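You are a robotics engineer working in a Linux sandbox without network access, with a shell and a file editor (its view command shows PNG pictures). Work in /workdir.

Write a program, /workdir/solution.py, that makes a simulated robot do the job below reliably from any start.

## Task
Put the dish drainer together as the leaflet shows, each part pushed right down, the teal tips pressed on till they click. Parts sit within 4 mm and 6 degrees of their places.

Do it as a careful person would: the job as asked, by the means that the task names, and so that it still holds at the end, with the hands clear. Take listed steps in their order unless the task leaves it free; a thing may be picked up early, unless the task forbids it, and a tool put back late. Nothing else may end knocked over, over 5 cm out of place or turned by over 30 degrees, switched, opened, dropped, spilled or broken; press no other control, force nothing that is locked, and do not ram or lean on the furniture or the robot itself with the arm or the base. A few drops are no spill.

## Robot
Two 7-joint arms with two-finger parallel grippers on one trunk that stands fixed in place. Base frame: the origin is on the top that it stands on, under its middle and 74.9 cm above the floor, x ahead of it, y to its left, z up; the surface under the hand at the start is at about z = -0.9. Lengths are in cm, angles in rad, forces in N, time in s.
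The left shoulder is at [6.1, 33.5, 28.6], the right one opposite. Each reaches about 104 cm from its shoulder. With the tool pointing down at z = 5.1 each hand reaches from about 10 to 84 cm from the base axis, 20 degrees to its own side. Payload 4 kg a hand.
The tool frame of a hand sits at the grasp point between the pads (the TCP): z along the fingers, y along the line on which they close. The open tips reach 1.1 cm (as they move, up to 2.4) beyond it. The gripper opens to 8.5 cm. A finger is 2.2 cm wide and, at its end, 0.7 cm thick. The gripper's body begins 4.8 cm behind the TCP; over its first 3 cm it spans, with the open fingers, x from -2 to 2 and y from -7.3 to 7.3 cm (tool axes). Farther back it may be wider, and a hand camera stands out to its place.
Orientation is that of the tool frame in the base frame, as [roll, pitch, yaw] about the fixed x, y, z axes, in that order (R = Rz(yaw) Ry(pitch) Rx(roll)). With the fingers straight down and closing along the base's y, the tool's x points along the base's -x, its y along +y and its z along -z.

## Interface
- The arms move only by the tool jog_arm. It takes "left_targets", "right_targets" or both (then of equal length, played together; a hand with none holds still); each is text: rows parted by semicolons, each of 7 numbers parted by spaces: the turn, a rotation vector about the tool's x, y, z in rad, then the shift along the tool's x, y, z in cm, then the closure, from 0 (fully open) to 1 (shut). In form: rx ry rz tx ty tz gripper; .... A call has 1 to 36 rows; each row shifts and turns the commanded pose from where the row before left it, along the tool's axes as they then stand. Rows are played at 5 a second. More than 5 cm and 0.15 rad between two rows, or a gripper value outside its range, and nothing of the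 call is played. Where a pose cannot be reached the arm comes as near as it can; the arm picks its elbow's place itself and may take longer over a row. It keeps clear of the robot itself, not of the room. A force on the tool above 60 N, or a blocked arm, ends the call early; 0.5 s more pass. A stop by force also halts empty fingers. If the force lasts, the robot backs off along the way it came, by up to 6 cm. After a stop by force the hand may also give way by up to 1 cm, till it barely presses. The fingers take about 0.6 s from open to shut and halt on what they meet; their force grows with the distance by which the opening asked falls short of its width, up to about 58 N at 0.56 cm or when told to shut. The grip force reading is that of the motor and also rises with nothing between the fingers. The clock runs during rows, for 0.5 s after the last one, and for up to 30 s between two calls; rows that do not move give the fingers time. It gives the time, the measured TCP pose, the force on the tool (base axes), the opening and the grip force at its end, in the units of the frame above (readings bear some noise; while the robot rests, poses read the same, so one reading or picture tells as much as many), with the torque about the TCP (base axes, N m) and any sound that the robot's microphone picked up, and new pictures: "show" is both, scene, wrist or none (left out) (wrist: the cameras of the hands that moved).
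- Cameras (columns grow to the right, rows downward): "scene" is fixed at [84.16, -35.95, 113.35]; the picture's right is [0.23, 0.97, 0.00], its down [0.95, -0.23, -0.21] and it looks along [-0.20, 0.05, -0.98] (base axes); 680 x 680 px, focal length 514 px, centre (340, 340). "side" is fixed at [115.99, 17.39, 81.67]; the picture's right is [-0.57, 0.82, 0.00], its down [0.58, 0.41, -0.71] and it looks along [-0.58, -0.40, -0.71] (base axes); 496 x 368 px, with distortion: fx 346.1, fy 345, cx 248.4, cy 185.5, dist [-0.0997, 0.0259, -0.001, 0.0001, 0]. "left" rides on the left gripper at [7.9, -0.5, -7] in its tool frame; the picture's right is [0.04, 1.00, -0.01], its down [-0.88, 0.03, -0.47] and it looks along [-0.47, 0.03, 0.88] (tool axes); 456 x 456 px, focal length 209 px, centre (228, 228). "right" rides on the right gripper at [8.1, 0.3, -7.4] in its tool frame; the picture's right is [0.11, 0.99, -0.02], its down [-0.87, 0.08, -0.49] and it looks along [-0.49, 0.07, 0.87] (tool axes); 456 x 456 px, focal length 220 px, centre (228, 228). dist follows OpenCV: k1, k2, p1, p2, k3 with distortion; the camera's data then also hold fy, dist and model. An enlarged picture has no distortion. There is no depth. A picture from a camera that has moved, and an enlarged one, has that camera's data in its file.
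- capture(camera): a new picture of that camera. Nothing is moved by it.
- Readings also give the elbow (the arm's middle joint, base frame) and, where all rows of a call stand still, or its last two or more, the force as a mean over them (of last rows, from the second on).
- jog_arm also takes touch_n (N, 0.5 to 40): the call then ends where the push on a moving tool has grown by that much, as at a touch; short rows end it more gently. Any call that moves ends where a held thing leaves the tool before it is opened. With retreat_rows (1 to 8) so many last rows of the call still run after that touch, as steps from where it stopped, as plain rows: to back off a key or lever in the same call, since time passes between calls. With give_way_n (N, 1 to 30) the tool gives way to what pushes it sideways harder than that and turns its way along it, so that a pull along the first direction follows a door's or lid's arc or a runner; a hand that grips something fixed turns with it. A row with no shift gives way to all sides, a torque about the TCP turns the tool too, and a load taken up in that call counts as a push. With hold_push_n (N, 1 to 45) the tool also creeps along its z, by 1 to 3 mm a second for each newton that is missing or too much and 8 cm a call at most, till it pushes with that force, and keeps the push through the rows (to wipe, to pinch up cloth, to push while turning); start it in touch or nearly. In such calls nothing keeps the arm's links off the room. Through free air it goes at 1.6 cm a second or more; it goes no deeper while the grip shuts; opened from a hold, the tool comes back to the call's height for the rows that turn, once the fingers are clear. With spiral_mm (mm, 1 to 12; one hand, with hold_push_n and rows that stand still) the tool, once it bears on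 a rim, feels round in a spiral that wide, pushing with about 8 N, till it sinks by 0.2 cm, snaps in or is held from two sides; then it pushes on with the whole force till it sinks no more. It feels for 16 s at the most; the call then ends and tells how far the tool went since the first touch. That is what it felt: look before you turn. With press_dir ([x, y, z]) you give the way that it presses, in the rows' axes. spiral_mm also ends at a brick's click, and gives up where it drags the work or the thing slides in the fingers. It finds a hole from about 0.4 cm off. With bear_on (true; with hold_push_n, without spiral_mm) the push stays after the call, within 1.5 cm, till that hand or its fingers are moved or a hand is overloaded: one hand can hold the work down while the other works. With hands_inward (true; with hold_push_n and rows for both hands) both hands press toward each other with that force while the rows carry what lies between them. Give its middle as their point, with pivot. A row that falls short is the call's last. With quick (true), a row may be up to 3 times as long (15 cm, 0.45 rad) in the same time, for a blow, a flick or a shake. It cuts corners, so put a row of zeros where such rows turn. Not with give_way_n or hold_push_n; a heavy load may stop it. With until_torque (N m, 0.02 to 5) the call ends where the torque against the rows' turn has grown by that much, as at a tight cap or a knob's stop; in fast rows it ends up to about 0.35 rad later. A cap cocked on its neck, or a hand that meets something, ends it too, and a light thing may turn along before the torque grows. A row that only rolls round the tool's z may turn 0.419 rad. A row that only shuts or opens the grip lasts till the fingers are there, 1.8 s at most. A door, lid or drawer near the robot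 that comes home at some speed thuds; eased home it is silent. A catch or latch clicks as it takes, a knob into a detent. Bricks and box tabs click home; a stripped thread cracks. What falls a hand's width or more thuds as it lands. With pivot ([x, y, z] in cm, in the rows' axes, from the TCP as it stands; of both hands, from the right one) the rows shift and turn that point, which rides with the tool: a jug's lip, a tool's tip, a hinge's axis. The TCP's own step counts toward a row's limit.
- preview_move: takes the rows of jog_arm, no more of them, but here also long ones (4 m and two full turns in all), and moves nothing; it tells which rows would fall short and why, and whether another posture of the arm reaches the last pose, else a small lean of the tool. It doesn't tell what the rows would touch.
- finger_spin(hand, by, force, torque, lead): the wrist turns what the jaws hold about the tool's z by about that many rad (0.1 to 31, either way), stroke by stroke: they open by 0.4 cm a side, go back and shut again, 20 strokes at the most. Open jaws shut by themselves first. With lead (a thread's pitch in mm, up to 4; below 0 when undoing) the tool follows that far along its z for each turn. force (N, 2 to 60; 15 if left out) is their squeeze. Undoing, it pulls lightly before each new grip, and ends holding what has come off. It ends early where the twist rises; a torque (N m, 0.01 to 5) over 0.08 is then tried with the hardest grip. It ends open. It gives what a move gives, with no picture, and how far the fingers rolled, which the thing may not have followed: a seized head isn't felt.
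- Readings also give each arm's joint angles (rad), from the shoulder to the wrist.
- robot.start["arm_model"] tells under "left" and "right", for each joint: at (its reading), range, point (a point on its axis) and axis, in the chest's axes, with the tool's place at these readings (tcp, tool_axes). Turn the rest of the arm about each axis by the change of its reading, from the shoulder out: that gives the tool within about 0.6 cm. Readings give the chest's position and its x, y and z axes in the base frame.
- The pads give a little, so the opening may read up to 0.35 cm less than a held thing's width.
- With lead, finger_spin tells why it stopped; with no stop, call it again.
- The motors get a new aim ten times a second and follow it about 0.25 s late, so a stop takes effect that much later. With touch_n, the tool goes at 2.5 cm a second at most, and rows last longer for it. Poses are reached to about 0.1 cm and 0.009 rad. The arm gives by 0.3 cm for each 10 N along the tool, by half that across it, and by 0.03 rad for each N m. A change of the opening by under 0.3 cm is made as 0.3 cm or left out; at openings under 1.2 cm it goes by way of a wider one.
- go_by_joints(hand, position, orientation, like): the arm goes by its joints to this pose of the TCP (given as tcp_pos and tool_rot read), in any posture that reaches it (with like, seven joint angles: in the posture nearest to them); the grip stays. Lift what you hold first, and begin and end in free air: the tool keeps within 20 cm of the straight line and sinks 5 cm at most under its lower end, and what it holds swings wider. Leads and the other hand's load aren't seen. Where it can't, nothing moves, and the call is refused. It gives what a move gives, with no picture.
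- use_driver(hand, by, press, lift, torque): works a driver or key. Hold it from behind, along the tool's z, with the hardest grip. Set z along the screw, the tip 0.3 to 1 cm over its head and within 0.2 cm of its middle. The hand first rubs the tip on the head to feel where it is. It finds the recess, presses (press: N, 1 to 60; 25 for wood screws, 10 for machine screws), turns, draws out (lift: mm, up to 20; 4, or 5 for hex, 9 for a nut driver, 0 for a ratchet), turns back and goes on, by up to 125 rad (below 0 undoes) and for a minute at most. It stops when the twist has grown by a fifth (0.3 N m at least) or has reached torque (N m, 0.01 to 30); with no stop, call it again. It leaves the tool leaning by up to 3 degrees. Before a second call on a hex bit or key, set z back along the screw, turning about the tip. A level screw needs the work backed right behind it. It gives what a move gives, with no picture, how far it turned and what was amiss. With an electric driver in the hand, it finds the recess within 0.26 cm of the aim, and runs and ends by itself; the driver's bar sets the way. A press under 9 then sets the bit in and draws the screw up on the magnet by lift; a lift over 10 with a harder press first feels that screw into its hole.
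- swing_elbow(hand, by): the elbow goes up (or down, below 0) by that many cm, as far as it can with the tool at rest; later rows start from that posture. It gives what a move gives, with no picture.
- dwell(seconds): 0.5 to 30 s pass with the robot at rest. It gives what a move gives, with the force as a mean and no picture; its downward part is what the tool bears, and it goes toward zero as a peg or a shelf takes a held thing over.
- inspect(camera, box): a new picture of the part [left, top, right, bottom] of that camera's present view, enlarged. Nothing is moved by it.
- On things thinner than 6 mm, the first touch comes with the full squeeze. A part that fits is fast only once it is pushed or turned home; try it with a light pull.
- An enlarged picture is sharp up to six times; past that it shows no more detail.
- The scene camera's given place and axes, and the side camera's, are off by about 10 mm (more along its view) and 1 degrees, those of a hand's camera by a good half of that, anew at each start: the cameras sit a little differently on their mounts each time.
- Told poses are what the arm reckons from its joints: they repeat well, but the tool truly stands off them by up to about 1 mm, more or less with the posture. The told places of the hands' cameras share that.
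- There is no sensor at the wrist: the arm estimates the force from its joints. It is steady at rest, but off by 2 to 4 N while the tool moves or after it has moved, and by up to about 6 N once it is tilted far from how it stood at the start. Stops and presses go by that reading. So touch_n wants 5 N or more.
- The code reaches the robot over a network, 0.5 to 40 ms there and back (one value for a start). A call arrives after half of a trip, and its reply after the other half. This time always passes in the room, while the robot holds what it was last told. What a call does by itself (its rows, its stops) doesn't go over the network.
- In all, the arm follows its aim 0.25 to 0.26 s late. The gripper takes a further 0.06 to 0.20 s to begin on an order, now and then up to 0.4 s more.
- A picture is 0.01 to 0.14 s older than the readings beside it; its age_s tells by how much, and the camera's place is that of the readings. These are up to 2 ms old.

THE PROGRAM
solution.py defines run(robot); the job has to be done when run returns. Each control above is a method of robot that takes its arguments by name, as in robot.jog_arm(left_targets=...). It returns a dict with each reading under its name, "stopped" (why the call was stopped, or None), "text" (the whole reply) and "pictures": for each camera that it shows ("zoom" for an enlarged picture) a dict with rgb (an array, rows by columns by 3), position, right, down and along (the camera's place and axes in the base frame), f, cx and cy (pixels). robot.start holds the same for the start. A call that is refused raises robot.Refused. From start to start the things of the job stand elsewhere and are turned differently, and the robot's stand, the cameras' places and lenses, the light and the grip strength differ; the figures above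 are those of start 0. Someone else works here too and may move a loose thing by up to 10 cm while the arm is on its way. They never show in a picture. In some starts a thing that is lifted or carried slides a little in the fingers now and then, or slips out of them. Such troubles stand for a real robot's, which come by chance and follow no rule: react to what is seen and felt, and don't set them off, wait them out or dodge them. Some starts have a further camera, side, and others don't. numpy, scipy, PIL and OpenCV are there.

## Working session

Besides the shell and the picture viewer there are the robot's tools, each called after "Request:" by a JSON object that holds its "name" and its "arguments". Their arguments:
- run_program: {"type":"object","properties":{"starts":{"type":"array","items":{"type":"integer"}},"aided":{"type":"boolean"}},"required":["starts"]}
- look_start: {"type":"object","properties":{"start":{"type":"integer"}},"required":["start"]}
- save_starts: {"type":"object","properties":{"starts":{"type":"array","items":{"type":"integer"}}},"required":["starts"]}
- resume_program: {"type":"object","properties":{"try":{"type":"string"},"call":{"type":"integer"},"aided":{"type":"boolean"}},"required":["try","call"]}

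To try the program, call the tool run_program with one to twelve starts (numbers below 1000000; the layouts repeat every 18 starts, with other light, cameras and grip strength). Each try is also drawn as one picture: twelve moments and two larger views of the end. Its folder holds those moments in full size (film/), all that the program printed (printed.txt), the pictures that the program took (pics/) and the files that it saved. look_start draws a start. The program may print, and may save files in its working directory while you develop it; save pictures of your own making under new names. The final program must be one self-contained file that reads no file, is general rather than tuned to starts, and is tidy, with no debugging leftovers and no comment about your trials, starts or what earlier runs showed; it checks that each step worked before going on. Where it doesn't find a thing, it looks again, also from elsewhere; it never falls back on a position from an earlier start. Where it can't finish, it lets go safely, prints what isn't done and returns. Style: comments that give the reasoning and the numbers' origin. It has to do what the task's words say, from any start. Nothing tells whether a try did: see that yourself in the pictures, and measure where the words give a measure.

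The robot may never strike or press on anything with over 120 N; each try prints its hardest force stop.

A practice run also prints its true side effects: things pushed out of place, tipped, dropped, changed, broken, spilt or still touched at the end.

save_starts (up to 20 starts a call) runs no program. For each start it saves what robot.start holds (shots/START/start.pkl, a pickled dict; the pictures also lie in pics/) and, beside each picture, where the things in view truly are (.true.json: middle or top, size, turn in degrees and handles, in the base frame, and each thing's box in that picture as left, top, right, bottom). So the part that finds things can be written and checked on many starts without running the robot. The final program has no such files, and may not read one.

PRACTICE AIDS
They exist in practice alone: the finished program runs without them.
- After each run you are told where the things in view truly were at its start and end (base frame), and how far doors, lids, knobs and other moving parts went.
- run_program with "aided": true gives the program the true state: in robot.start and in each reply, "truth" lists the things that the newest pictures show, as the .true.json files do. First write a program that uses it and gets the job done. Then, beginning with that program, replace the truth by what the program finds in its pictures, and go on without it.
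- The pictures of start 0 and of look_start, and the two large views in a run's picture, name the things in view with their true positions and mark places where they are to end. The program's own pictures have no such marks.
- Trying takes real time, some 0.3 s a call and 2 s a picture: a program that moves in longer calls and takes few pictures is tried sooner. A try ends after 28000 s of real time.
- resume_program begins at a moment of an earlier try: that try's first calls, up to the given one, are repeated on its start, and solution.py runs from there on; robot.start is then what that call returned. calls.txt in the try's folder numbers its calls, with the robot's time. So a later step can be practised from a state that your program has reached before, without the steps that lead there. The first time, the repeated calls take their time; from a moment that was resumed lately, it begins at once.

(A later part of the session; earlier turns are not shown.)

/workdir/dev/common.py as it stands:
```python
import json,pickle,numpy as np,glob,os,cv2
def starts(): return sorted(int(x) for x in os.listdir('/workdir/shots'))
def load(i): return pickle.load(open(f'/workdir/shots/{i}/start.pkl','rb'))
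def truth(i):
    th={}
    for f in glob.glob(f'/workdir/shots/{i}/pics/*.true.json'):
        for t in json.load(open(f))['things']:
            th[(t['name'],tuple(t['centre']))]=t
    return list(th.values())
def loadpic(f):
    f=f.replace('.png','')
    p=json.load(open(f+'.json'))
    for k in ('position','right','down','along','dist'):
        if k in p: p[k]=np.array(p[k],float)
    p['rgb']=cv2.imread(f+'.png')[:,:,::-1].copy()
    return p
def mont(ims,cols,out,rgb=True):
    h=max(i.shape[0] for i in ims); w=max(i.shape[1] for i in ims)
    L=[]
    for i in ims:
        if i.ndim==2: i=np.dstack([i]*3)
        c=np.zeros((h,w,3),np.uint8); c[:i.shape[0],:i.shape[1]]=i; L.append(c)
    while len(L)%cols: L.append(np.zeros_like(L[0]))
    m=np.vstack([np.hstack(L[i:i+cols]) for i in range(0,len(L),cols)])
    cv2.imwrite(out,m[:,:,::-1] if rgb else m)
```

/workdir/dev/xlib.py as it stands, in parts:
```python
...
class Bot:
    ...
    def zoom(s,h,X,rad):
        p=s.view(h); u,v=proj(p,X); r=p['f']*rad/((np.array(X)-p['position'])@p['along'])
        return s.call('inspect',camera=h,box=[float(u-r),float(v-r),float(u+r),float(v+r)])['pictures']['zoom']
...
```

View /tmp/m.png

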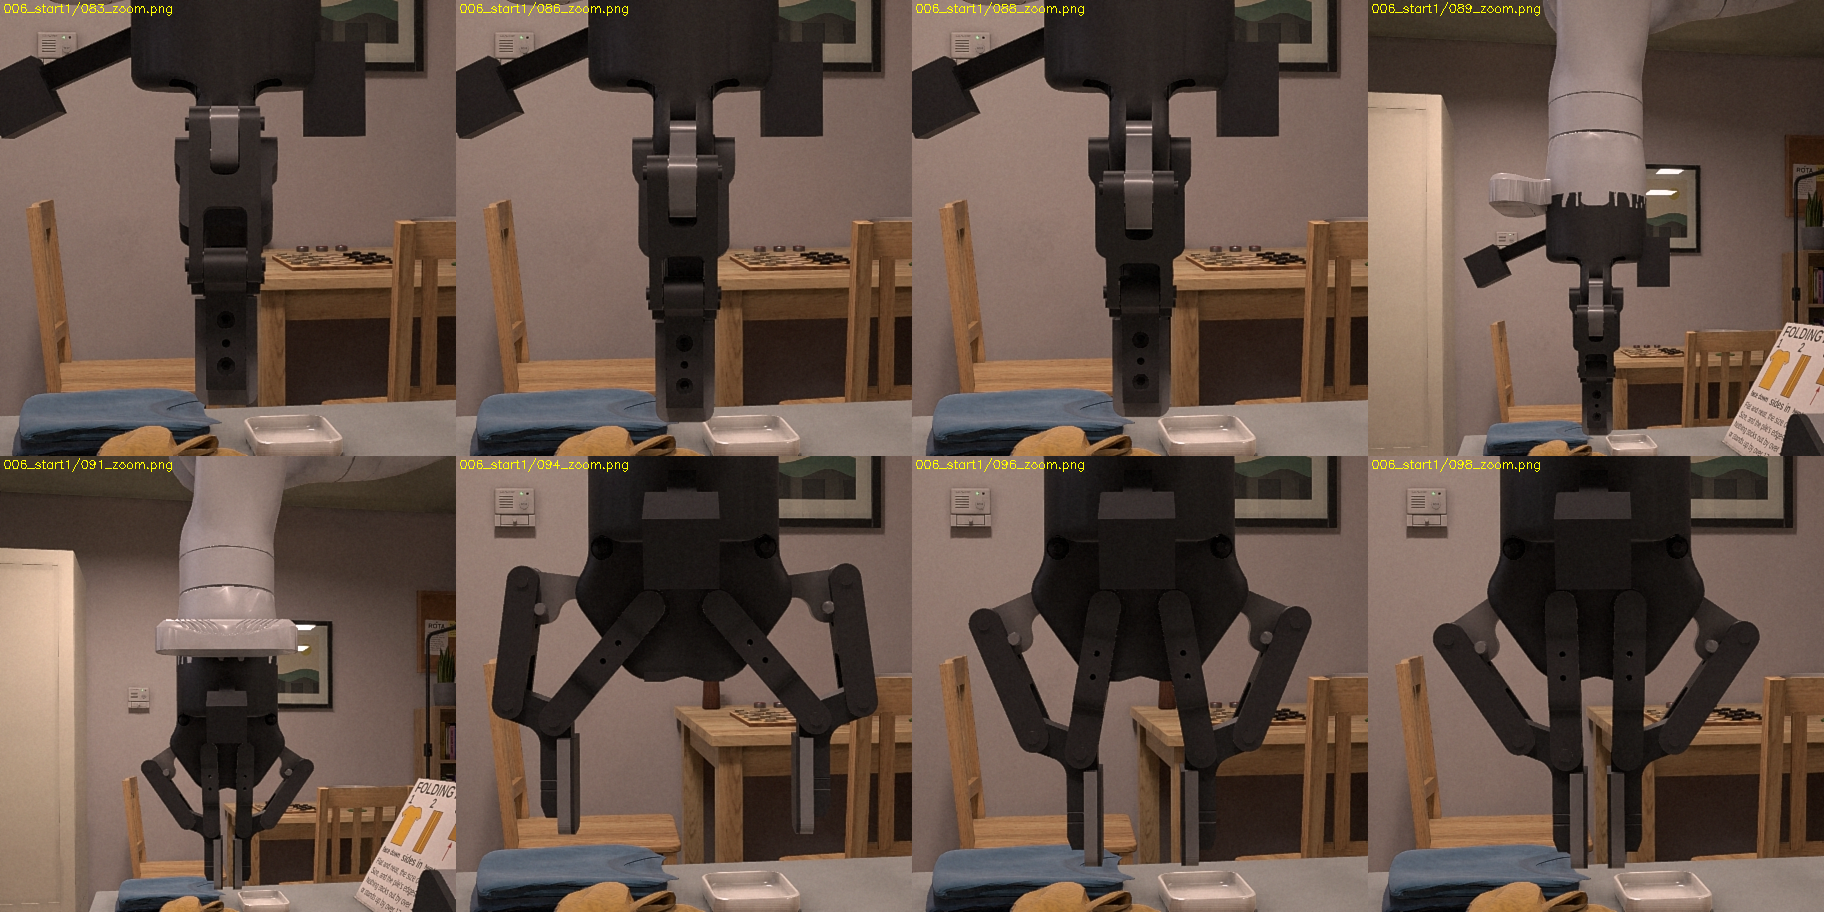

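View /tmp/m2.png

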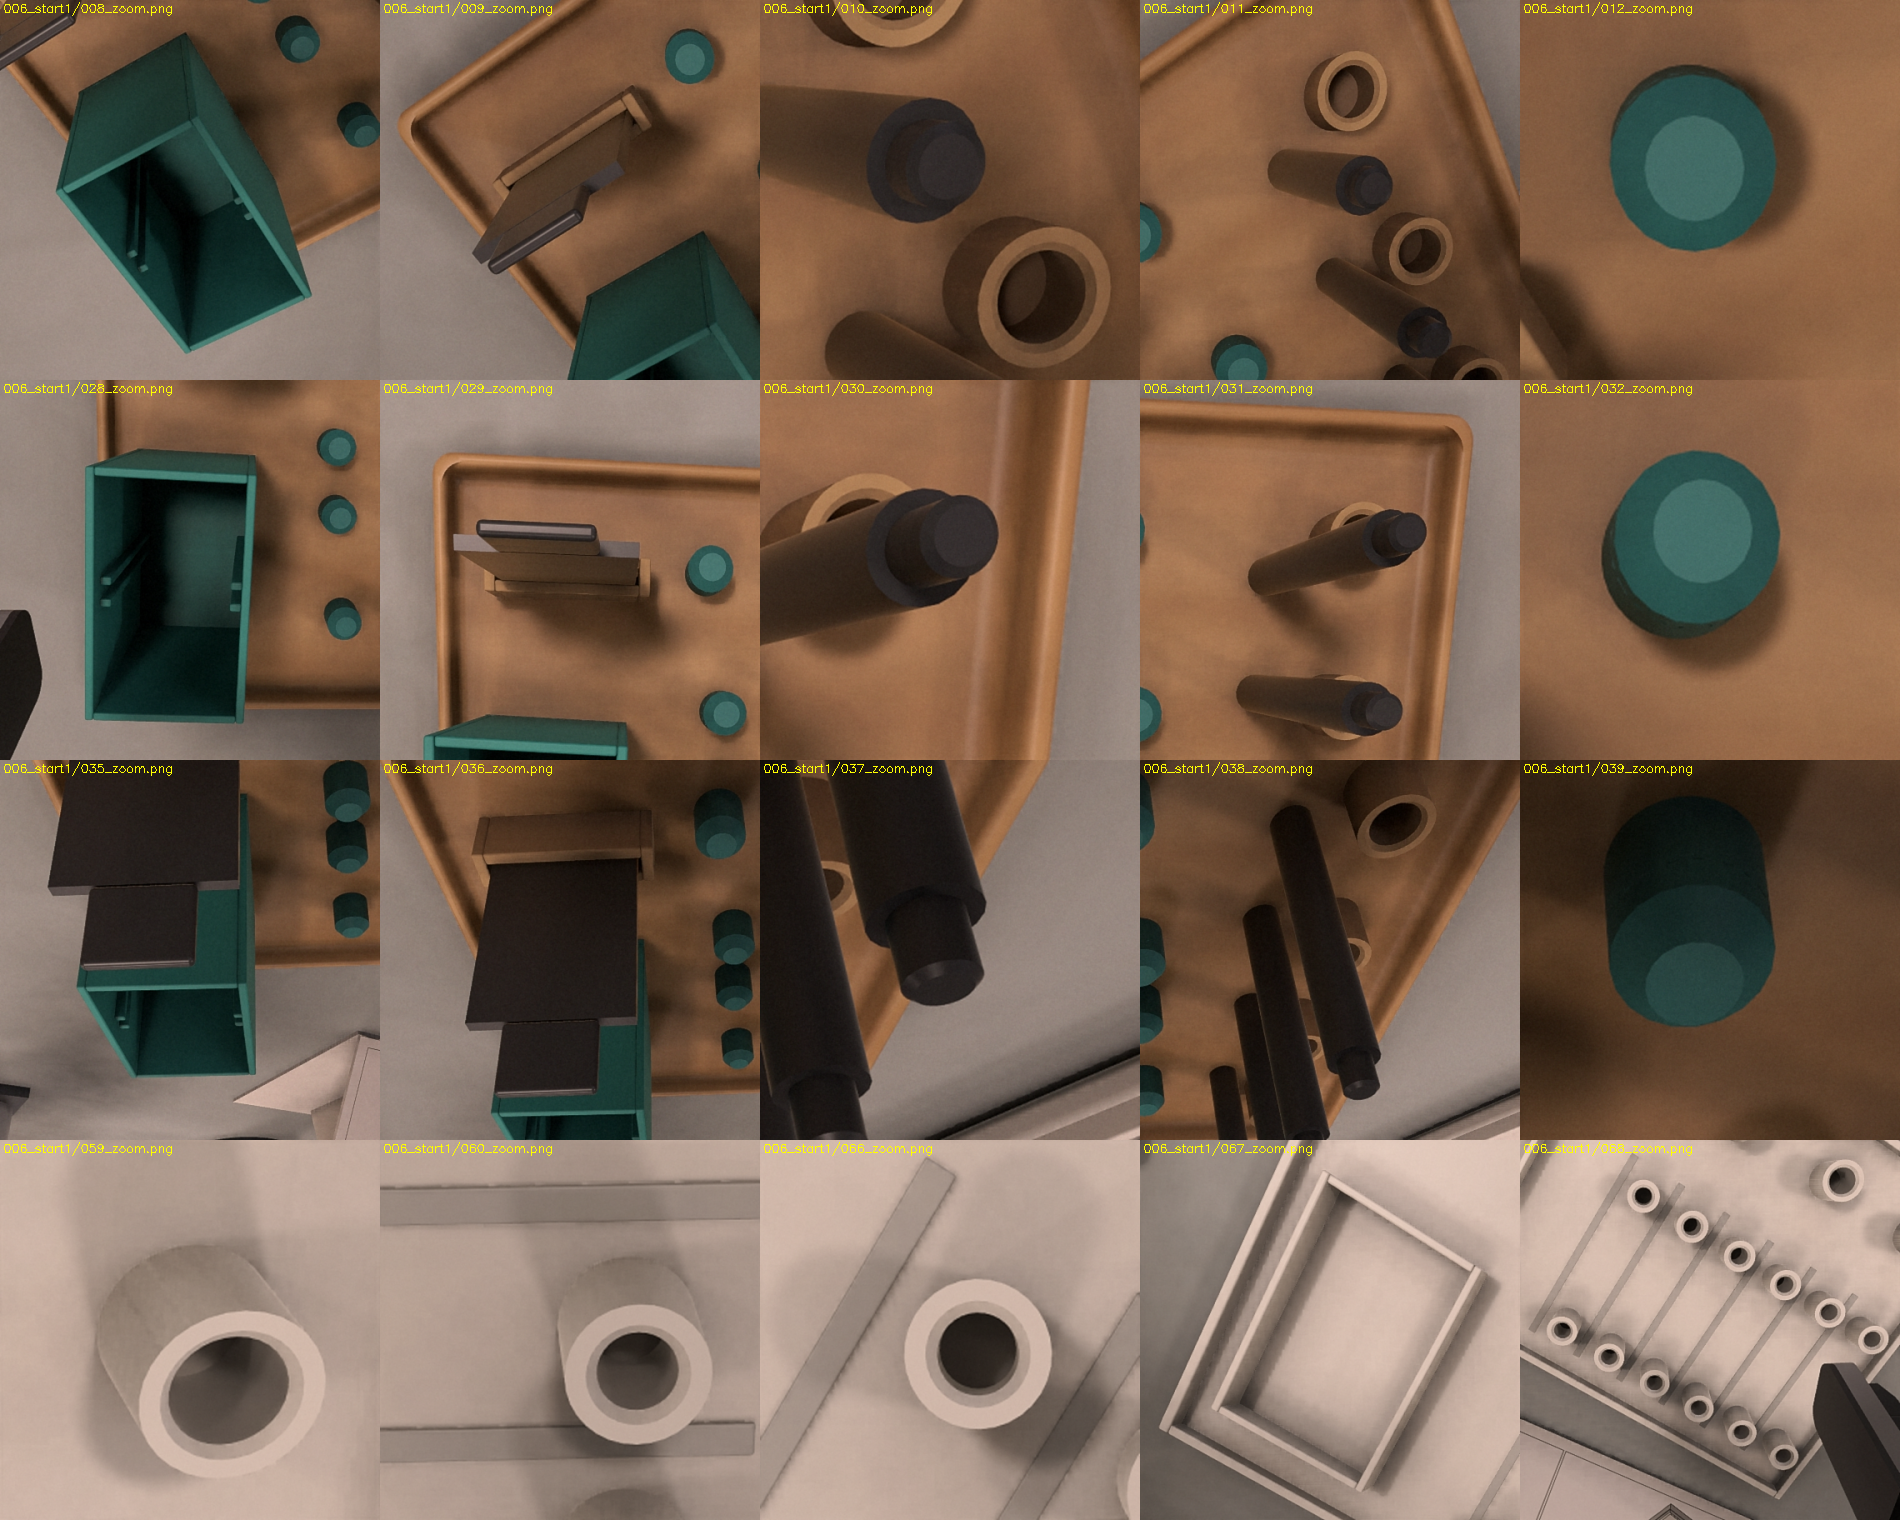

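```bash
cd /workdir; mkdir -p src; cat > src/a_geometry.py <<'E'
import itertools

import cv2
import numpy as np
from scipy import ndimage
from scipy.spatial.transform import Rotation

# --------------------------------------------------------------------------
# Geometry. Lengths are in cm, angles in rad; a pose is a 4 x 4 matrix.
# --------------------------------------------------------------------------

UP = np.array([0.0, 0.0, 1.0])


def pose(place=(0, 0, 0), turn=(0, 0, 0)):
    """A pose from a place and a rotation vector or matrix."""
    out = np.eye(4)
    turn = np.asarray(turn, float)
    out[:3, :3] = turn if turn.ndim == 2 else cv2.Rodrigues(turn)[0]
    out[:3, 3] = place
    return out


def turned(x=0.0, y=0.0, z=0.0):
    return pose(turn=(x, y, z))


def raised(frame, by):
    return pose((0, 0, by)) @ frame


def inverse(frame):
    return pose(-frame[:3, :3].T @ frame[:3, 3], frame[:3, :3].T)


def apply(frame, points):
    return np.asarray(points, float) @ frame[:3, :3].T + frame[:3, 3]


def turn_of(frame):
    return Rotation.from_matrix(frame[:3, :3]).as_rotvec()


def yaw_of(frame):
    return np.arctan2(frame[1, 0], frame[0, 0])


def tilt_of(frame):
    return np.arccos(np.clip(frame[2, 2], -1, 1))


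def wrap(angle):
    return (angle + np.pi) % (2 * np.pi) - np.pi


def length(vectors):
    return np.linalg.norm(vectors, axis=-1)


def unit(vectors):
    return vectors / np.maximum(length(vectors), 1e-9)[..., None]


# How a solid looks. A HOLE is only a dark disc in the solid listed before it;
# a ROUGH solid hides and obstructs, but its edges are too inexact to be fitted.
LIGHT, BLACK, TEAL, HOLE, ROUGH = range(5)


def box(low, high, look):
    low, high = np.array(low, float), np.array(high, float)
    return (low + high) / 2, np.eye(3), abs(high - low) / 2, False, look


def rod(start, end, radius, look, half_width=None):
    """A cylinder between two points; with half_width, a bar that wide in x."""
    start, end = np.array(start, float), np.array(end, float)
    z = unit(end - start)
    y = unit(np.cross(z, [1, 0, 0] if abs(z[0]) < 0.9 else [0, 1, 0]))
    half = np.array([half_width or radius, radius, length(end - start) / 2])
    return (start + end) / 2, np.array([np.cross(y, z), y, z]).T, half, half_width is None, look


class Shape:
    """A union of boxes and cylinders."""

    def __init__(self, centre, axes, half, is_round, look):
        self.centre, self.axes, self.half = centre, axes, half
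        self.is_round, self.look = is_round, look

    @classmethod
    def of(cls, solids):
        return cls(*(np.array(column) for column in zip(*solids)))

    @classmethod
    def joined(cls, shapes):
        return cls(*(np.concatenate([getattr(s, name) for s in shapes])
                     for name in ("centre", "axes", "half", "is_round", "look")))

    def __len__(self):
        return len(self.look)

    def at(self, frame, scale=1.0):
        return Shape(apply(frame, self.centre * scale), frame[:3, :3] @ self.axes,
                     self.half * scale, self.is_round, self.look)

    def distance(self, points):
        """Signed distance of each point from the shape."""
        local = (points[None] - self.centre[:, None]) @ self.axes
        over = abs(local) - self.half[:, None]
        r = self.is_round
        over[r, :, 0] = np.hypot(local[r, :, 0], local[r, :, 1]) - self.half[r, :1]
        over[r, :, 1] = -np.inf
        return (length(np.maximum(over, 0)) + np.minimum(over.max(-1), 0)).min(0)

    def cast(self, eye, rays):
        """For unit rays from one eye: the first solid met (or -1) and how far off."""
        offset = self.centre - eye
        near = (offset ** 2).sum(1)[:, None] - (offset @ rays.T) ** 2 < (self.half ** 2).sum(1)[:, None]
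        solid, ray = np.nonzero(near & (self.look != HOLE)[:, None])
        start = -np.einsum("ni,nij->nj", offset, self.axes)[solid]
        way = np.einsum("ni,nij->nj", rays[ray], self.axes[solid]) + 1e-12
        half, r = self.half[solid], self.is_round[solid]
        enter = (-np.sign(way) * half - start) / way
        leave = (np.sign(way) * half - start) / way
        a = (way[r, :2] ** 2).sum(1)
        b = (way[r, :2] * start[r, :2]).sum(1)
        square = b * b - a * ((start[r, :2] ** 2).sum(1) - half[r, 0] ** 2)
        root = np.sign(square) * np.sqrt(abs(square))  # a miss gives an empty span
        enter[r, :2], leave[r, :2] = ((-b - root) / a)[:, None], ((-b + root) / a)[:, None]
        enter, leave = enter.max(1), leave.min(1)
        hit = (enter < leave) & (enter > 0.5)  # a camera does not see its own housing
        depth = np.full((len(self), len(rays)), np.inf)
        depth[solid[hit], ray[hit]] = enter[hit]
        return np.where(np.isfinite(depth.min(0)), depth.argmin(0), -1), depth.min(0)

    def outline(self, eye, step):
        """Points on the edges that face the eye, about step apart.

        Returns for each: solid, place, tangent, the way off its face, and that face's normal.
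        """
        rows = []
        for i, (centre, axes, half) in enumerate(zip(self.centre, self.axes, self.half)):
            edges = _rod_edges if self.is_round[i] else _box_edges
            for edge in edges((eye - centre) @ axes, half, step, self.look[i] == HOLE):
                place, *ways = (np.broadcast_to(v, edge[0].shape) @ axes.T for v in edge)
                rows.append((np.full(len(place), i), place + centre, *ways))
        return [np.concatenate(column) for column in zip(*rows)]

    def skin(self, step):
        """Balls (x, y, z, radius), about step apart, that stand for the shape's surface."""
        balls = []
        for i in np.nonzero(self.look != HOLE)[0]:
            half = self.half[i]
            radius = half[0] if self.is_round[i] else min(half.min(), step / 2)
            inner = np.maximum(half - radius, 0)
            grid = np.array(list(itertools.product(
                *(np.linspace(-h, h, 1 + int(np.ceil(2 * h / step))) for h in inner))))
            grid = grid[(abs(grid) >= inner - 1e-9).any(1)]
            balls.append(np.c_[grid @ self.axes[i].T + self.centre[i], np.full(len(grid), radius)])
        return np.concatenate(balls)


def _spread(half, step):
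    count = max(1, int(2 * half / step))
    return ((np.arange(count) + 0.5) / count * 2 - 1)[:, None] * half


def _box_edges(eye, half, step, _):
    axis = np.eye(3)
    for k, s, t in itertools.product(range(3), (-1, 1), (-1, 1)):
        first, second = s * axis[(k + 1) % 3], t * axis[(k + 2) % 3]
        for face, other in ((first, second), (second, first)):
            if eye @ face > half @ abs(face):
                yield (first + second) * half + _spread(half[k], step) * axis[k], axis[k], other, face


def _rod_edges(eye, half, step, rim_only):
    radius, count = half[0], max(8, int(2 * np.pi * half[0] / step))
    angle = np.arange(count) * 2 * np.pi / count
    radial = np.c_[np.cos(angle), np.sin(angle), np.zeros(count)]
    for cap in (UP, -UP):
        if eye @ cap > half[2]:
            yield radial * radius + cap * half[2], np.cross(UP, radial), radial, cap
        elif not rim_only:
            front = radial[radial @ eye > radius]
            yield front * radius + cap * half[2], np.cross(UP, front), cap, front
    if length(eye[:2]) > radius and not rim_only:
        for side in (-1, 1):
            a = np.arctan2(eye[1], eye[0]) + side * np.arccos(radius / length(eye[:2]))
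            out = np.array([np.cos(a), np.sin(a), 0])
            yield out * radius + _spread(half[2], step) * UP, UP, out, out
E
cat > src/c_views.py <<'E'


# --------------------------------------------------------------------------
# Pictures, and fitting a shape to the edges in them.
# --------------------------------------------------------------------------

class View:
    """A picture with its camera.

    mounts maps each camera to the correction of its told pose. All views share it, so a
    better calibration also improves the pictures taken before.
    """

    def __init__(self, picture, camera, mounts, tools, openings):
        self.rgb = cv2.GaussianBlur(np.asarray(picture["rgb"], np.float32), (0, 0), 0.8)
        axes = np.array([picture["right"], picture["down"], picture["along"]], float).T
        self.told = pose(picture["position"], Rotation.from_matrix(axes).as_matrix())
        self.f, self.middle = picture["f"], np.array([picture["cx"], picture["cy"]], float)
        self.camera, self.mounts, self.tools, self.openings = camera, mounts, tools, openings

    @property
    def frame(self):
        return self.told @ self.mounts[self.camera]

    @property
    def eye(self):
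        return self.frame[:3, 3]

    def project(self, points):
        """Array coordinates (column, row) of points; a pixel's middle is at +0.5."""
        local = apply(inverse(self.frame), points)
        return local[..., :2] / np.maximum(local[..., 2:], 1e-3) * self.f + self.middle - 0.5

    def rays(self, pixels):
        flat = (pixels + 0.5 - self.middle) / self.f
        return unit(np.c_[flat, np.ones(len(flat))] @ self.frame[:3, :3].T)

    def holds(self, pixels, margin=0):
        return ((pixels >= margin) & (pixels <= np.array(self.rgb.shape[1::-1]) - 1 - margin)).all(-1)

    def sample(self, pixels, image=None):
        """Values at a 2-D array of pixels."""
        return cv2.remap(self.rgb if image is None else image, pixels.astype(np.float32), None,
                         cv2.INTER_LINEAR, borderMode=cv2.BORDER_REPLICATE)


class Edges:
    """The edges of a placed shape that a view should show, and where it does show them."""

    def __init__(self, view, shape, others):
        eye = view.eye
        pixel = length(shape.centre - eye).min() / view.f
        solid, place, tangent, off_face, normal = shape.outline(eye, max(5 * pixel, 0.12))
        keep = view.holds(view.project(place), 5) & (shape.look[solid] != ROUGH)
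        solid, place, tangent, off_face, normal = (
            a[keep] for a in (solid, place, tangent, off_face, normal))
        out = unit(np.cross(tangent, place - eye))
        out *= np.sign((out * off_face).sum(1))[:, None]

        # A ray just inside an edge tells whether it is in sight, one just outside what lies behind it.
        scene = Shape.joined([shape, *others])
        inner, _ = scene.cast(eye, unit(place - 0.03 * out - eye))
        past = unit(place + 0.06 * out - eye)
        outer, depth = scene.cast(eye, past)
        look = shape.look[solid]
        behind = np.where(outer < 0, LIGHT, scene.look[outer])
        seen = inner == solid - (look == HOLE)
        drop = place[:, 2] - (eye[2] + np.minimum(depth, 1e3) * past[:, 2])
        free = (depth > length(place - eye) - 0.1) & (behind != ROUGH)
        # Within one colour only the rim of an upward face shows, as light comes from above.
        rim = (look == behind) & (normal[:, 2] > 0.8) & (drop > 0.02) & (look != BLACK)
        keep = seen & ((look == HOLE) | rim | (free & (look != behind) & (look != LIGHT)))

        # Teal and black are both dark in red; they differ from each other in green.
        self.channel = np.where((behind == LIGHT) & ~rim | (look == HOLE), 0, 1)[keep]
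        self.sign = np.where(rim | (look == TEAL) & (behind == BLACK), -1, 1)[keep]
        self.view, self.solid, self.rim = view, solid[keep], rim[keep]
        self.place, self.tangent, self.out = place[keep], tangent[keep], out[keep]

    def __len__(self):
        return len(self.place)

    def scan(self, reach):
        """Contrast across each edge, out to reach cm either way. Returns offsets and contrasts."""
        view = self.view
        at = view.project(self.place)
        along = unit(view.project(self.place + 0.01 * self.tangent) - at)
        across = (view.project(self.place + 0.01 * self.out) - at) / 0.01
        across -= (across * along).sum(1)[:, None] * along
        pitch = 0.7 / np.median(length(across))  # cm for 0.7 px
        count = int(reach / pitch) + 4
        offsets = np.arange(-count, count + 1) * pitch
        line = at[:, None] + offsets[:, None] * across[:, None]
        profile = sum(view.sample(line + k * along[:, None]) for k in (-2, 0, 2)) / 3
        profile = profile[np.arange(len(at)), :, self.channel]
        rise = (profile[:, 4:] - profile[:, :-4]) * self.sign[:, None]
        # Contrast relative to the brightness nearby, so that shade and sun count alike.
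        level = ndimage.maximum_filter1d(profile, 15, axis=1)[:, 2:-2] + 15
        return offsets[2:-2], rise / level * view.holds(line[:, 2:-2], 2)

    def measure(self, reach):
        """How far out each edge truly lies (cm), and how clear it is (0 to 1)."""
        offsets, contrast = self.scan(reach)
        left, here, right = contrast[:, :-2], contrast[:, 1:-1], contrast[:, 2:]
        faint = np.where(self.rim, 0.04, 0.10)[:, None]
        clear = np.where((here > left) & (here >= right) & (here > faint / 2), here / (abs(here) + faint), 0)
        best = (clear * np.exp(-(offsets[1:-1] / max(reach, offsets[-2])) ** 2)).argmax(1)
        left, here, right, clear = (a[np.arange(len(best)), best] for a in (left, here, right, clear))
        between = 0.5 * (right - left) / np.maximum(2 * here - left - right, 1e-6)
        return offsets[1 + best] + np.clip(between, -1, 1) * (offsets[1] - offsets[0]), clear
E
cat > dev/dims.py <<'E'
from common import *
exec(open('../src/a_geometry.py').read()); exec(open('../src/c_views.py').read())
from scipy.optimize import least_squares
np.set_printoptions(precision=3,suppress=True,linewidth=200)
def base(d):
    S=[box((-15,-10,0),(15,10,d['fl']),ROUGH)]
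    for s in(-1,1):
        S+=[box((-15,s*10,0),(15,s*(10-d['rw']),d['rh']),LIGHT),box((s*15,-10,0),(s*(15-d['rw']),10,d['rh']),LIGHT)]
        x,y,a,b,w=d['sx'],d['sy'],d['sa'],d['sb'],d['sw']
        S+=[box((x-a-w,y+s*b,d['fl']),(x+a+w,y+s*(b+w),d['sh']),LIGHT),box((x+s*a,y-b-w,d['fl']),(x+s*(a+w),y+b+w,d['sh']),LIGHT)]
    for i in range(6):
        for y in(d['hy']-d['hs'],d['hy']+d['hs']):
            x=d['hx']+i*d['hp']; S+=[rod((x,y,d['fl']),(x,y,d['hh']),d['hR'],LIGHT),rod((x,y,1),(x,y,d['hz']),d['hr'],HOLE)]
    for i in range(4):
        x=d['px']+i*d['pp'];y=d['py']; S+=[rod((x,y,d['fl']),(x,y,3.2),d['pR'],LIGHT),rod((x,y,1),(x,y,d['pz']),d['pr'],HOLE)]
    return Shape.of(S)
def hoop(d,h,look):
    a=np.linspace(0,np.pi/2,5); c=d['c']; w=d['w']
    arc=np.c_[w-c+c*np.cos(a),0*a,h-d['r']-c+c*np.sin(a)]
    P=np.r_[[[w,0,0]],arc,arc[::-1]*[-1,1,1],[[-w,0,0]]]
    return Shape.of([rod(p,q,d['r'],look) for p,q in zip(P,P[1:])])
def holder(d):
    a,b,w,h=d['Ha'],d['Hb'],d['Hw'],8.5; S=[box((-a+w,-b+w,0),(a-w,b-w,.3),TEAL)]
    for s in(-1,1):
        S+=[box((-a,s*b,0),(a,s*(b-w),h),TEAL),box((s*a,-b+w,0),(s*(a-w),b-w,h),TEAL)]
        for t in(-1,1): S+=[box((s*(a-w),t*d['Hg'],.3),(s*d['Hr'],t*d['Ho'],d['Hz']),TEAL)]
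    return Shape.of(S)
K={'drainer base':base,'tall black hoop':lambda d:hoop(d,d['th'],BLACK),'low teal hoop':lambda d:hoop(d,d['lh'],TEAL),'cutlery holder':holder,
 'black peg':lambda d:Shape.of([rod((0,0,0),(0,0,d['Ph']),d['Pr'],BLACK),rod((0,0,d['Ph']),(0,0,d['Pt']),d['Ps'],BLACK)]),
 'teal tip':lambda d:Shape.of([rod((0,0,0),(0,0,d['Th']),d['Tr'],TEAL),rod((0,0,d['Th']),(0,0,d['Tt']),d['Ts'],TEAL)]),
 'black divider':lambda d:Shape.of([box((-d['Da'],-d['Db'],0),(d['Da'],d['Db'],d['Dh']),BLACK),box((-d['Dt'],-d['Db'],d['Dh']),(d['Dt'],d['Db'],d['Dz']),BLACK),box((-3,-.7,-.1),(3,.7,2.3),ROUGH)])}
d=dict(fl=1.2,rw=.4,rh=2.0,sx=10.2,sy=3.5,sa=2.9,sb=4.6,sw=.35,sh=2.6,hy=3.5,hs=4.1,hx=-13,hp=2.8,hh=3.,hR=.85,hz=2.85,hr=.45,px=-12,pp=5.5,py=-6.5,pR=1.1,pz=3.05,pr=.65,
 c=1.6,w=4.1,r=.4,th=10.5,lh=7,Ha=2.8,Hb=4.5,Hw=.3,Hg=.25,Ho=.5,Hr=2.15,Hz=7.,Ph=8.5,Pr=.6,Pt=9.35,Ps=.4,Th=1.45,Tr=.85,Tt=1.8,Ts=.5,Da=2.45,Db=.2,Dh=8.2,Dt=1.4,Dz=10.6)
if __name__=='__main__':
    mounts={'left':np.eye(4),'right':np.eye(4)}; V=[]
    for f in sorted(glob.glob('../runs/006_start1/pics/*zoom.png'))[:-8]+sorted(glob.glob('../runs/004_start1/pics/0[012][1-9]_*.png')):
        cam='left' if '006_start' in f and int(f.split('/')[-1][:3])<40 else 'right'
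        V.append(View(loadpic(f),cam,mounts,{},{}))
    T=truth(1); P=[pose(t['centre'][:2]+[t['foot_top_z'][0]],(0,0,np.radians(t['yaw']+90*('hoop' in t['name'])))) for t in T]
    keys=list(d); x=np.zeros(12+6*len(T)+len(keys))
    def state(x):
        dd={k:d[k]+v for k,v in zip(keys,x[-len(keys):])}
        mounts['left']=pose(x[:3],x[3:6]); mounts['right']=pose(x[6:9],x[9:12])
        sh={k:f(dd) for k,f in K.items()}
        return dd,[sh[t['name']].at(p@pose(x[12+6*i:15+6*i],x[15+6*i:18+6*i])) for i,(t,p) in enumerate(zip(T,P))]
    for it,reach in enumerate([1,.8,.6,.4,.3,.2,.15,.1,.07,.05]):
        dd,S=state(x); M=[]
        for v in V:
            for i,s in enumerate(S):
                if not v.holds(v.project(s.centre),-60).any(): continue
                e=Edges(v,s,S[:i]+S[i+1:])
                if len(e)<10: continue
                o,c=e.measure(reach); q=e.place+o[:,None]*e.out
                if it<3: c=c*~e.rim
                m=unit(np.cross(e.tangent,q-v.eye))@v.frame[:3,:3]
                u=np.einsum('ni,nij->nj',e.place-s.centre[e.solid],s.axes[e.solid])/s.half[e.solid]
                M.append((v,i,e.solid,u,m,c/np.sqrt(1+(o/(reach*.4))**2),e,o,c))
        sig=np.r_[[.5]*3+[.01]*3,[.5]*3+[.01]*3,np.concatenate([[.04,.04,.02]+[.03 if 'div' in t['name'] else .002]*2+[.006] for t in T]),[.1 if it>2 else .003]*len(keys)]
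        def res(x):
            _,S=state(x); R=[x/sig]
            for v,i,so,u,m,c,*_ in M:
                s=S[i]; X=s.centre[so]+np.einsum('nij,nj->ni',s.axes[so],u*s.half[so])
                R.append((apply(inverse(v.frame),X)*m).sum(1)*c/(reach+.1))
            return np.concatenate(R)
        r0=res(x); J=np.array([(res(x+1e-4*e)-r0)/1e-4 for e in np.eye(len(x))]).T
        x=x-np.linalg.solve(J.T@J,J.T@r0)
        print(it,len(r0),np.median(np.abs(np.concatenate([m[7][m[8]>0] for m in M]))).round(4),x[:12])
    dd,S=state(x); print({k:round(float(v),2) for k,v in dd.items()}); print(x[12:12+6*len(T)].reshape(-1,6)[:,:3].T)
    ims=[]
    for k in (0,15,16,23,24,25,29,31,34,44,45,51):
        v=V[k]; im=np.clip(v.rgb*1.3,0,255).astype(np.uint8)
        for m in M:
            if m[0] is v:
                for p,o,c in zip(v.project(m[6].place),m[7],m[8]): cv2.circle(im,(int(p[0]*16),int(p[1]*16)),12,(0,255,0) if c>0 and abs(o)<.05 else (255,0,0),-1,cv2.LINE_AA,4)
        ims.append(im)
    mont(ims,4,'/tmp/m.png')
E
cd dev; time python3 dims.py
```

```text
0 32094 0.2442 [ 0.249  0.13  -0.03  -0.001 -0.002  0.004 -0.2   -0.226 -0.194 -0.001  0.002  0.   ]
1 31809 0.1208 [ 0.285  0.143 -0.048 -0.001 -0.002  0.003 -0.373 -0.433 -0.377 -0.001  0.005  0.002]
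2 31801 0.0795 [ 0.298  0.146 -0.052 -0.001 -0.002  0.002 -0.453 -0.536 -0.466  0.001  0.007  0.004]
3 31867 0.072 [ 0.337  0.089  0.103 -0.002 -0.003 -0.002 -0.444 -0.636 -0.386  0.002  0.006  0.003]
4 31307 0.0345 [ 0.336  0.085  0.145 -0.002 -0.003 -0.002 -0.442 -0.58  -0.284  0.008  0.006  0.003]
5 31145 0.0207 [ 0.338  0.077  0.163 -0.002 -0.003 -0.003 -0.432 -0.519 -0.243  0.01   0.005  0.003]
6 31035 0.0166 [ 0.339  0.071  0.166 -0.002 -0.003 -0.003 -0.432 -0.49  -0.225  0.012  0.005  0.003]
7 31033 0.0154 [ 0.339  0.067  0.165 -0.003 -0.003 -0.003 -0.434 -0.482 -0.21   0.012  0.005  0.003]
8 31027 0.0145 [ 0.34   0.064  0.165 -0.003 -0.003 -0.003 -0.434 -0.481 -0.2    0.012  0.005  0.003]
9 31051 0.0137 [ 0.34   0.06   0.166 -0.003 -0.003 -0.003 -0.433 -0.48  -0.194  0.012  0.005  0.003]
{'fl': 1.2, 'rw': 0.4, 'rh': 1.87, 'sx': 10.08, 'sy': 3.05, 'sa': 2.87, 'sb': 4.58, 'sw': 0.31, 'sh': 2.54, 'hy': 3.02, 'hs': 4.02, 'hx': -12.86, 'hp': 2.81, 'hh': 3.02, 'hR': 0.8, 'hz': 2.87, 'hr': 0.41, 'px': -12.05, 'pp': 5.52, 'py': -6.62, 'pR': 0.99, 'pz': 3.09, 'pr': 0.62, 'c': 1.59, 'w': 4.02, 'r': 0.39, 'th': 10.42, 'lh': 6.89, 'Ha': 2.79, 'Hb': 4.48, 'Hw': 0.27, 'Hg': 0.25, 'Ho': 0.5, 'Hr': 2.14, 'Hz': 7.0, 'Ph': 8.5, 'Pr': 0.59, 'Pt': 9.31, 'Ps': 0.39, 'Th': 1.38, 'Tr': 0.85, 'Tt': 1.8, 'Ts': 0.5, 'Da': 2.45, 'Db': 0.19, 'Dh': 8.16, 'Dt': 1.35, 'Dz': 10.53}
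[[ 0.043 -0.006  0.029  0.024  0.043 -0.017 -0.012  0.015  0.003 -0.01  -0.022  0.008  0.021  0.052 -0.008 -0.061]
 [ 0.04  -0.046  0.02   0.012 -0.043 -0.01  -0.002  0.053  0.032 -0.009 -0.004 -0.095 -0.008 -0.025 -0.002  0.039]
 [ 0.002  0.003 -0.004  0.001  0.002 -0.    -0.002 -0.001 -0.     0.001  0.001  0.009 -0.004 -0.006 -0.002  0.004]]
real	0m23.431s
user	0m30.638s
sys	0m0.648s
```

View /tmp/m.png

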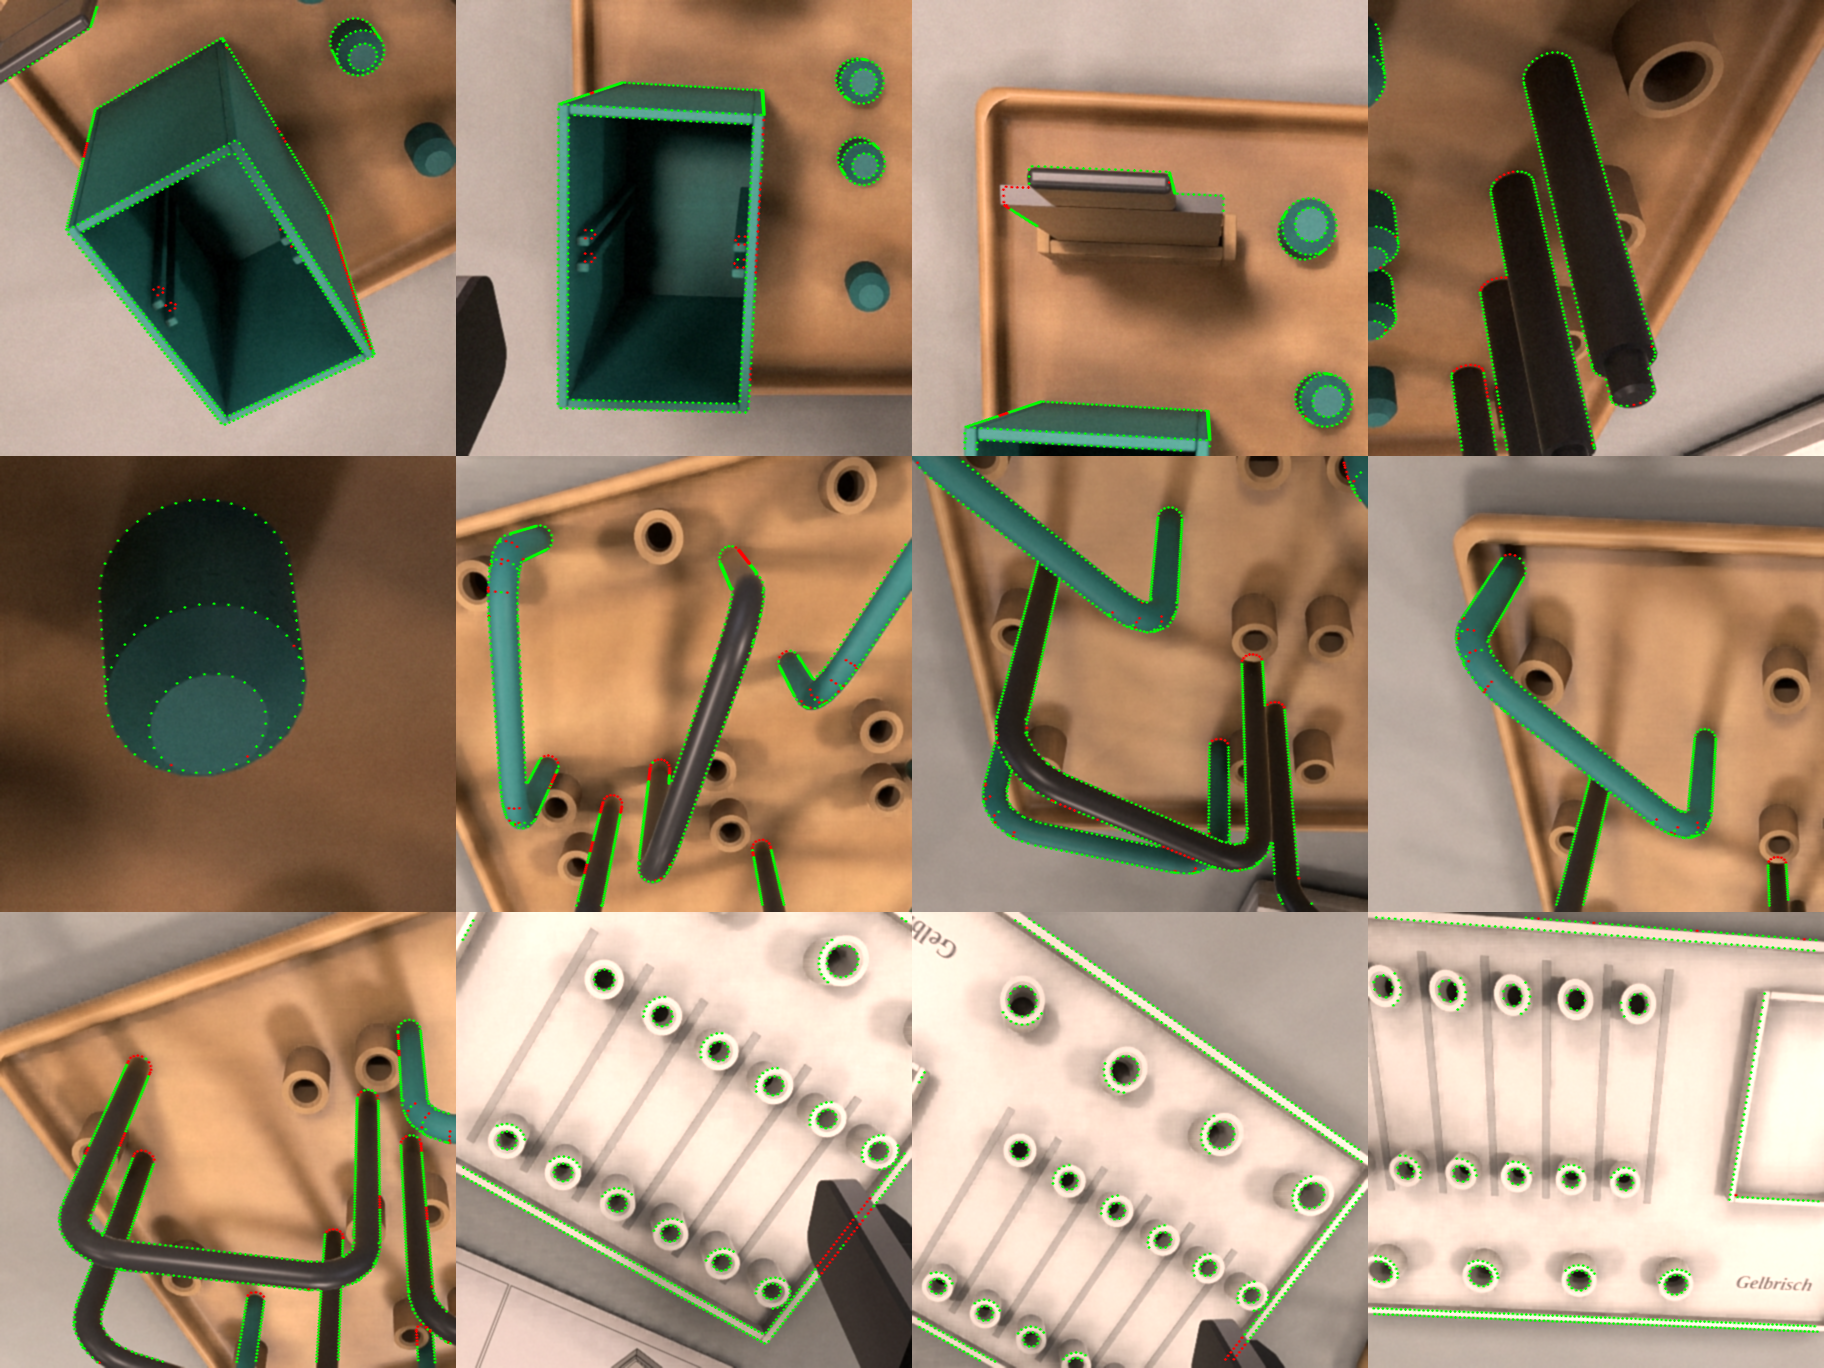

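```bash
cd /workdir/dev; sed -i "s/d\['fl'\]),ROUGH)\]/d['fl']),LIGHT)]/; s/Hz=7\./Hz=7.9/; s/sx=10.2,sy=3.5/sx=10,sy=3/; s/hy=3.5,hs=4.1,hx=-13/hy=3,hs=4,hx=-12.8/; s/w=4.1/w=4/; s/py=-6.5/py=-6.6/; s/hR=.85/hR=.8/;s/pR=1.1/pR=1./" dims.py
python3 - <<'E'
import re
s=open('dims.py').read()
s=s.replace("    return Shape.of(S)\ndef hoop","    for i in range(6):\n        x=d['hx']+(i+.5)*d['hp']; S+=[box((x-1,-3,0),(x+1,9,d['fl']+.001),LIGHT),box((x-d['gw'],-d['gl']+3,0),(x+d['gw'],3+d['gl'],d['fl']),HOLE)]\n    return Shape.of(S)\ndef hoop").replace("d=dict(fl=1.2,","d=dict(gw=.2,gl=5,fl=1.2,")
open('dims.py','w').write(s)
E
python3 dims.py | grep fl; python3 - <<'E'
from dims import *
# tray geometry from start 0's scene zooms (scale 1.037), rectified
m={'s':np.eye(4)}
def bp(f,pts,z):
    v=View(loadpic(f),'s',m,{},{}); r=v.rays(np.array(pts,float)); return (v.eye+r*((z-v.eye[2])/r[:,2:]))[:,:2]/1.037
R='../runs/002_start0/pics/'
b=bp(R+'006_zoom',[(62,223),(338,197),(98,485),(433,452)],2.2); print(length(b[0]-b[1])/14,length(b[2]-b[3])/16.5)
def local(c,*o):
    x=unit(c[1]-c[0]+c[2]-c[3]); A=np.array([x,[-x[1],x[0]]]); m=c.mean(0); print((c-m)@A.T)
    for p in o: print((p-m)@A.T)
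local(bp(R+'007_zoom',[(16,94),(538,35),(651,585),(105,652)],.5),bp(R+'007_zoom',[(124,168),(145,288),(166,412),(187,537)],1.6),bp(R+'007_zoom',[(425,482),(590,465),(594,492),(430,510)],2))
local(bp(R+'008_zoom',[(118,47),(646,70),(598,630),(48,600)],.5),bp(R+'008_zoom',[(214,91),(369,99),(527,106),(191,287),(509,302),(182,353),(158,556),(320,564),(482,572)],1.4))
E
```

```text
{'gw': 0.22, 'gl': 4.99, 'fl': 1.4, 'rw': 0.4, 'rh': 1.86, 'sx': 10.04, 'sy': 3.01, 'sa': 2.89, 'sb': 4.59, 'sw': 0.27, 'sh': 2.55, 'hy': 3.0, 'hs': 4.01, 'hx': -12.84, 'hp': 2.81, 'hh': 3.0, 'hR': 0.79, 'hz': 2.88, 'hr': 0.41, 'px': -12.04, 'pp': 5.52, 'py': -6.62, 'pR': 0.99, 'pz': 3.08, 'pr': 0.62, 'c': 1.59, 'w': 4.01, 'r': 0.39, 'th': 10.41, 'lh': 6.89, 'Ha': 2.79, 'Hb': 4.48, 'Hw': 0.27, 'Hg': 0.26, 'Ho': 0.53, 'Hr': 2.12, 'Hz': 7.83, 'Ph': 8.5, 'Pr': 0.59, 'Pt': 9.31, 'Ps': 0.39, 'Th': 1.38, 'Tr': 0.85, 'Tt': 1.8, 'Ts': 0.5, 'Da': 2.45, 'Db': 0.19, 'Dh': 8.16, 'Dt': 1.35, 'Dz': 10.53}
0.9909852787415785 0.9961263840405318
[[-10.495  11.251]
 [ 10.655  11.202]
 [ 10.547 -11.202]
 [-10.707 -11.251]]
[[-7.035  7.405]
 [-7.043  2.504]
 [-7.079 -2.464]
 [-7.12  -7.378]]
[[ 2.165 -6.417]
 [ 8.555 -6.519]
 [ 8.494 -7.57 ]
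 [ 2.147 -7.51 ]]
[[-10.406  11.044]
 [ 10.457  11.14 ]
 [ 10.411 -11.14 ]
 [-10.462 -11.044]]
[[-6.149  9.13 ]
 [-0.083  9.108]
 [ 6.088  9.133]
 [-6.158  1.21 ]
 [ 6.092  1.23 ]
 [-6.208 -1.408]
 [-6.223 -9.293]
 [-0.101 -9.291]
 [ 6.015 -9.288]]
```

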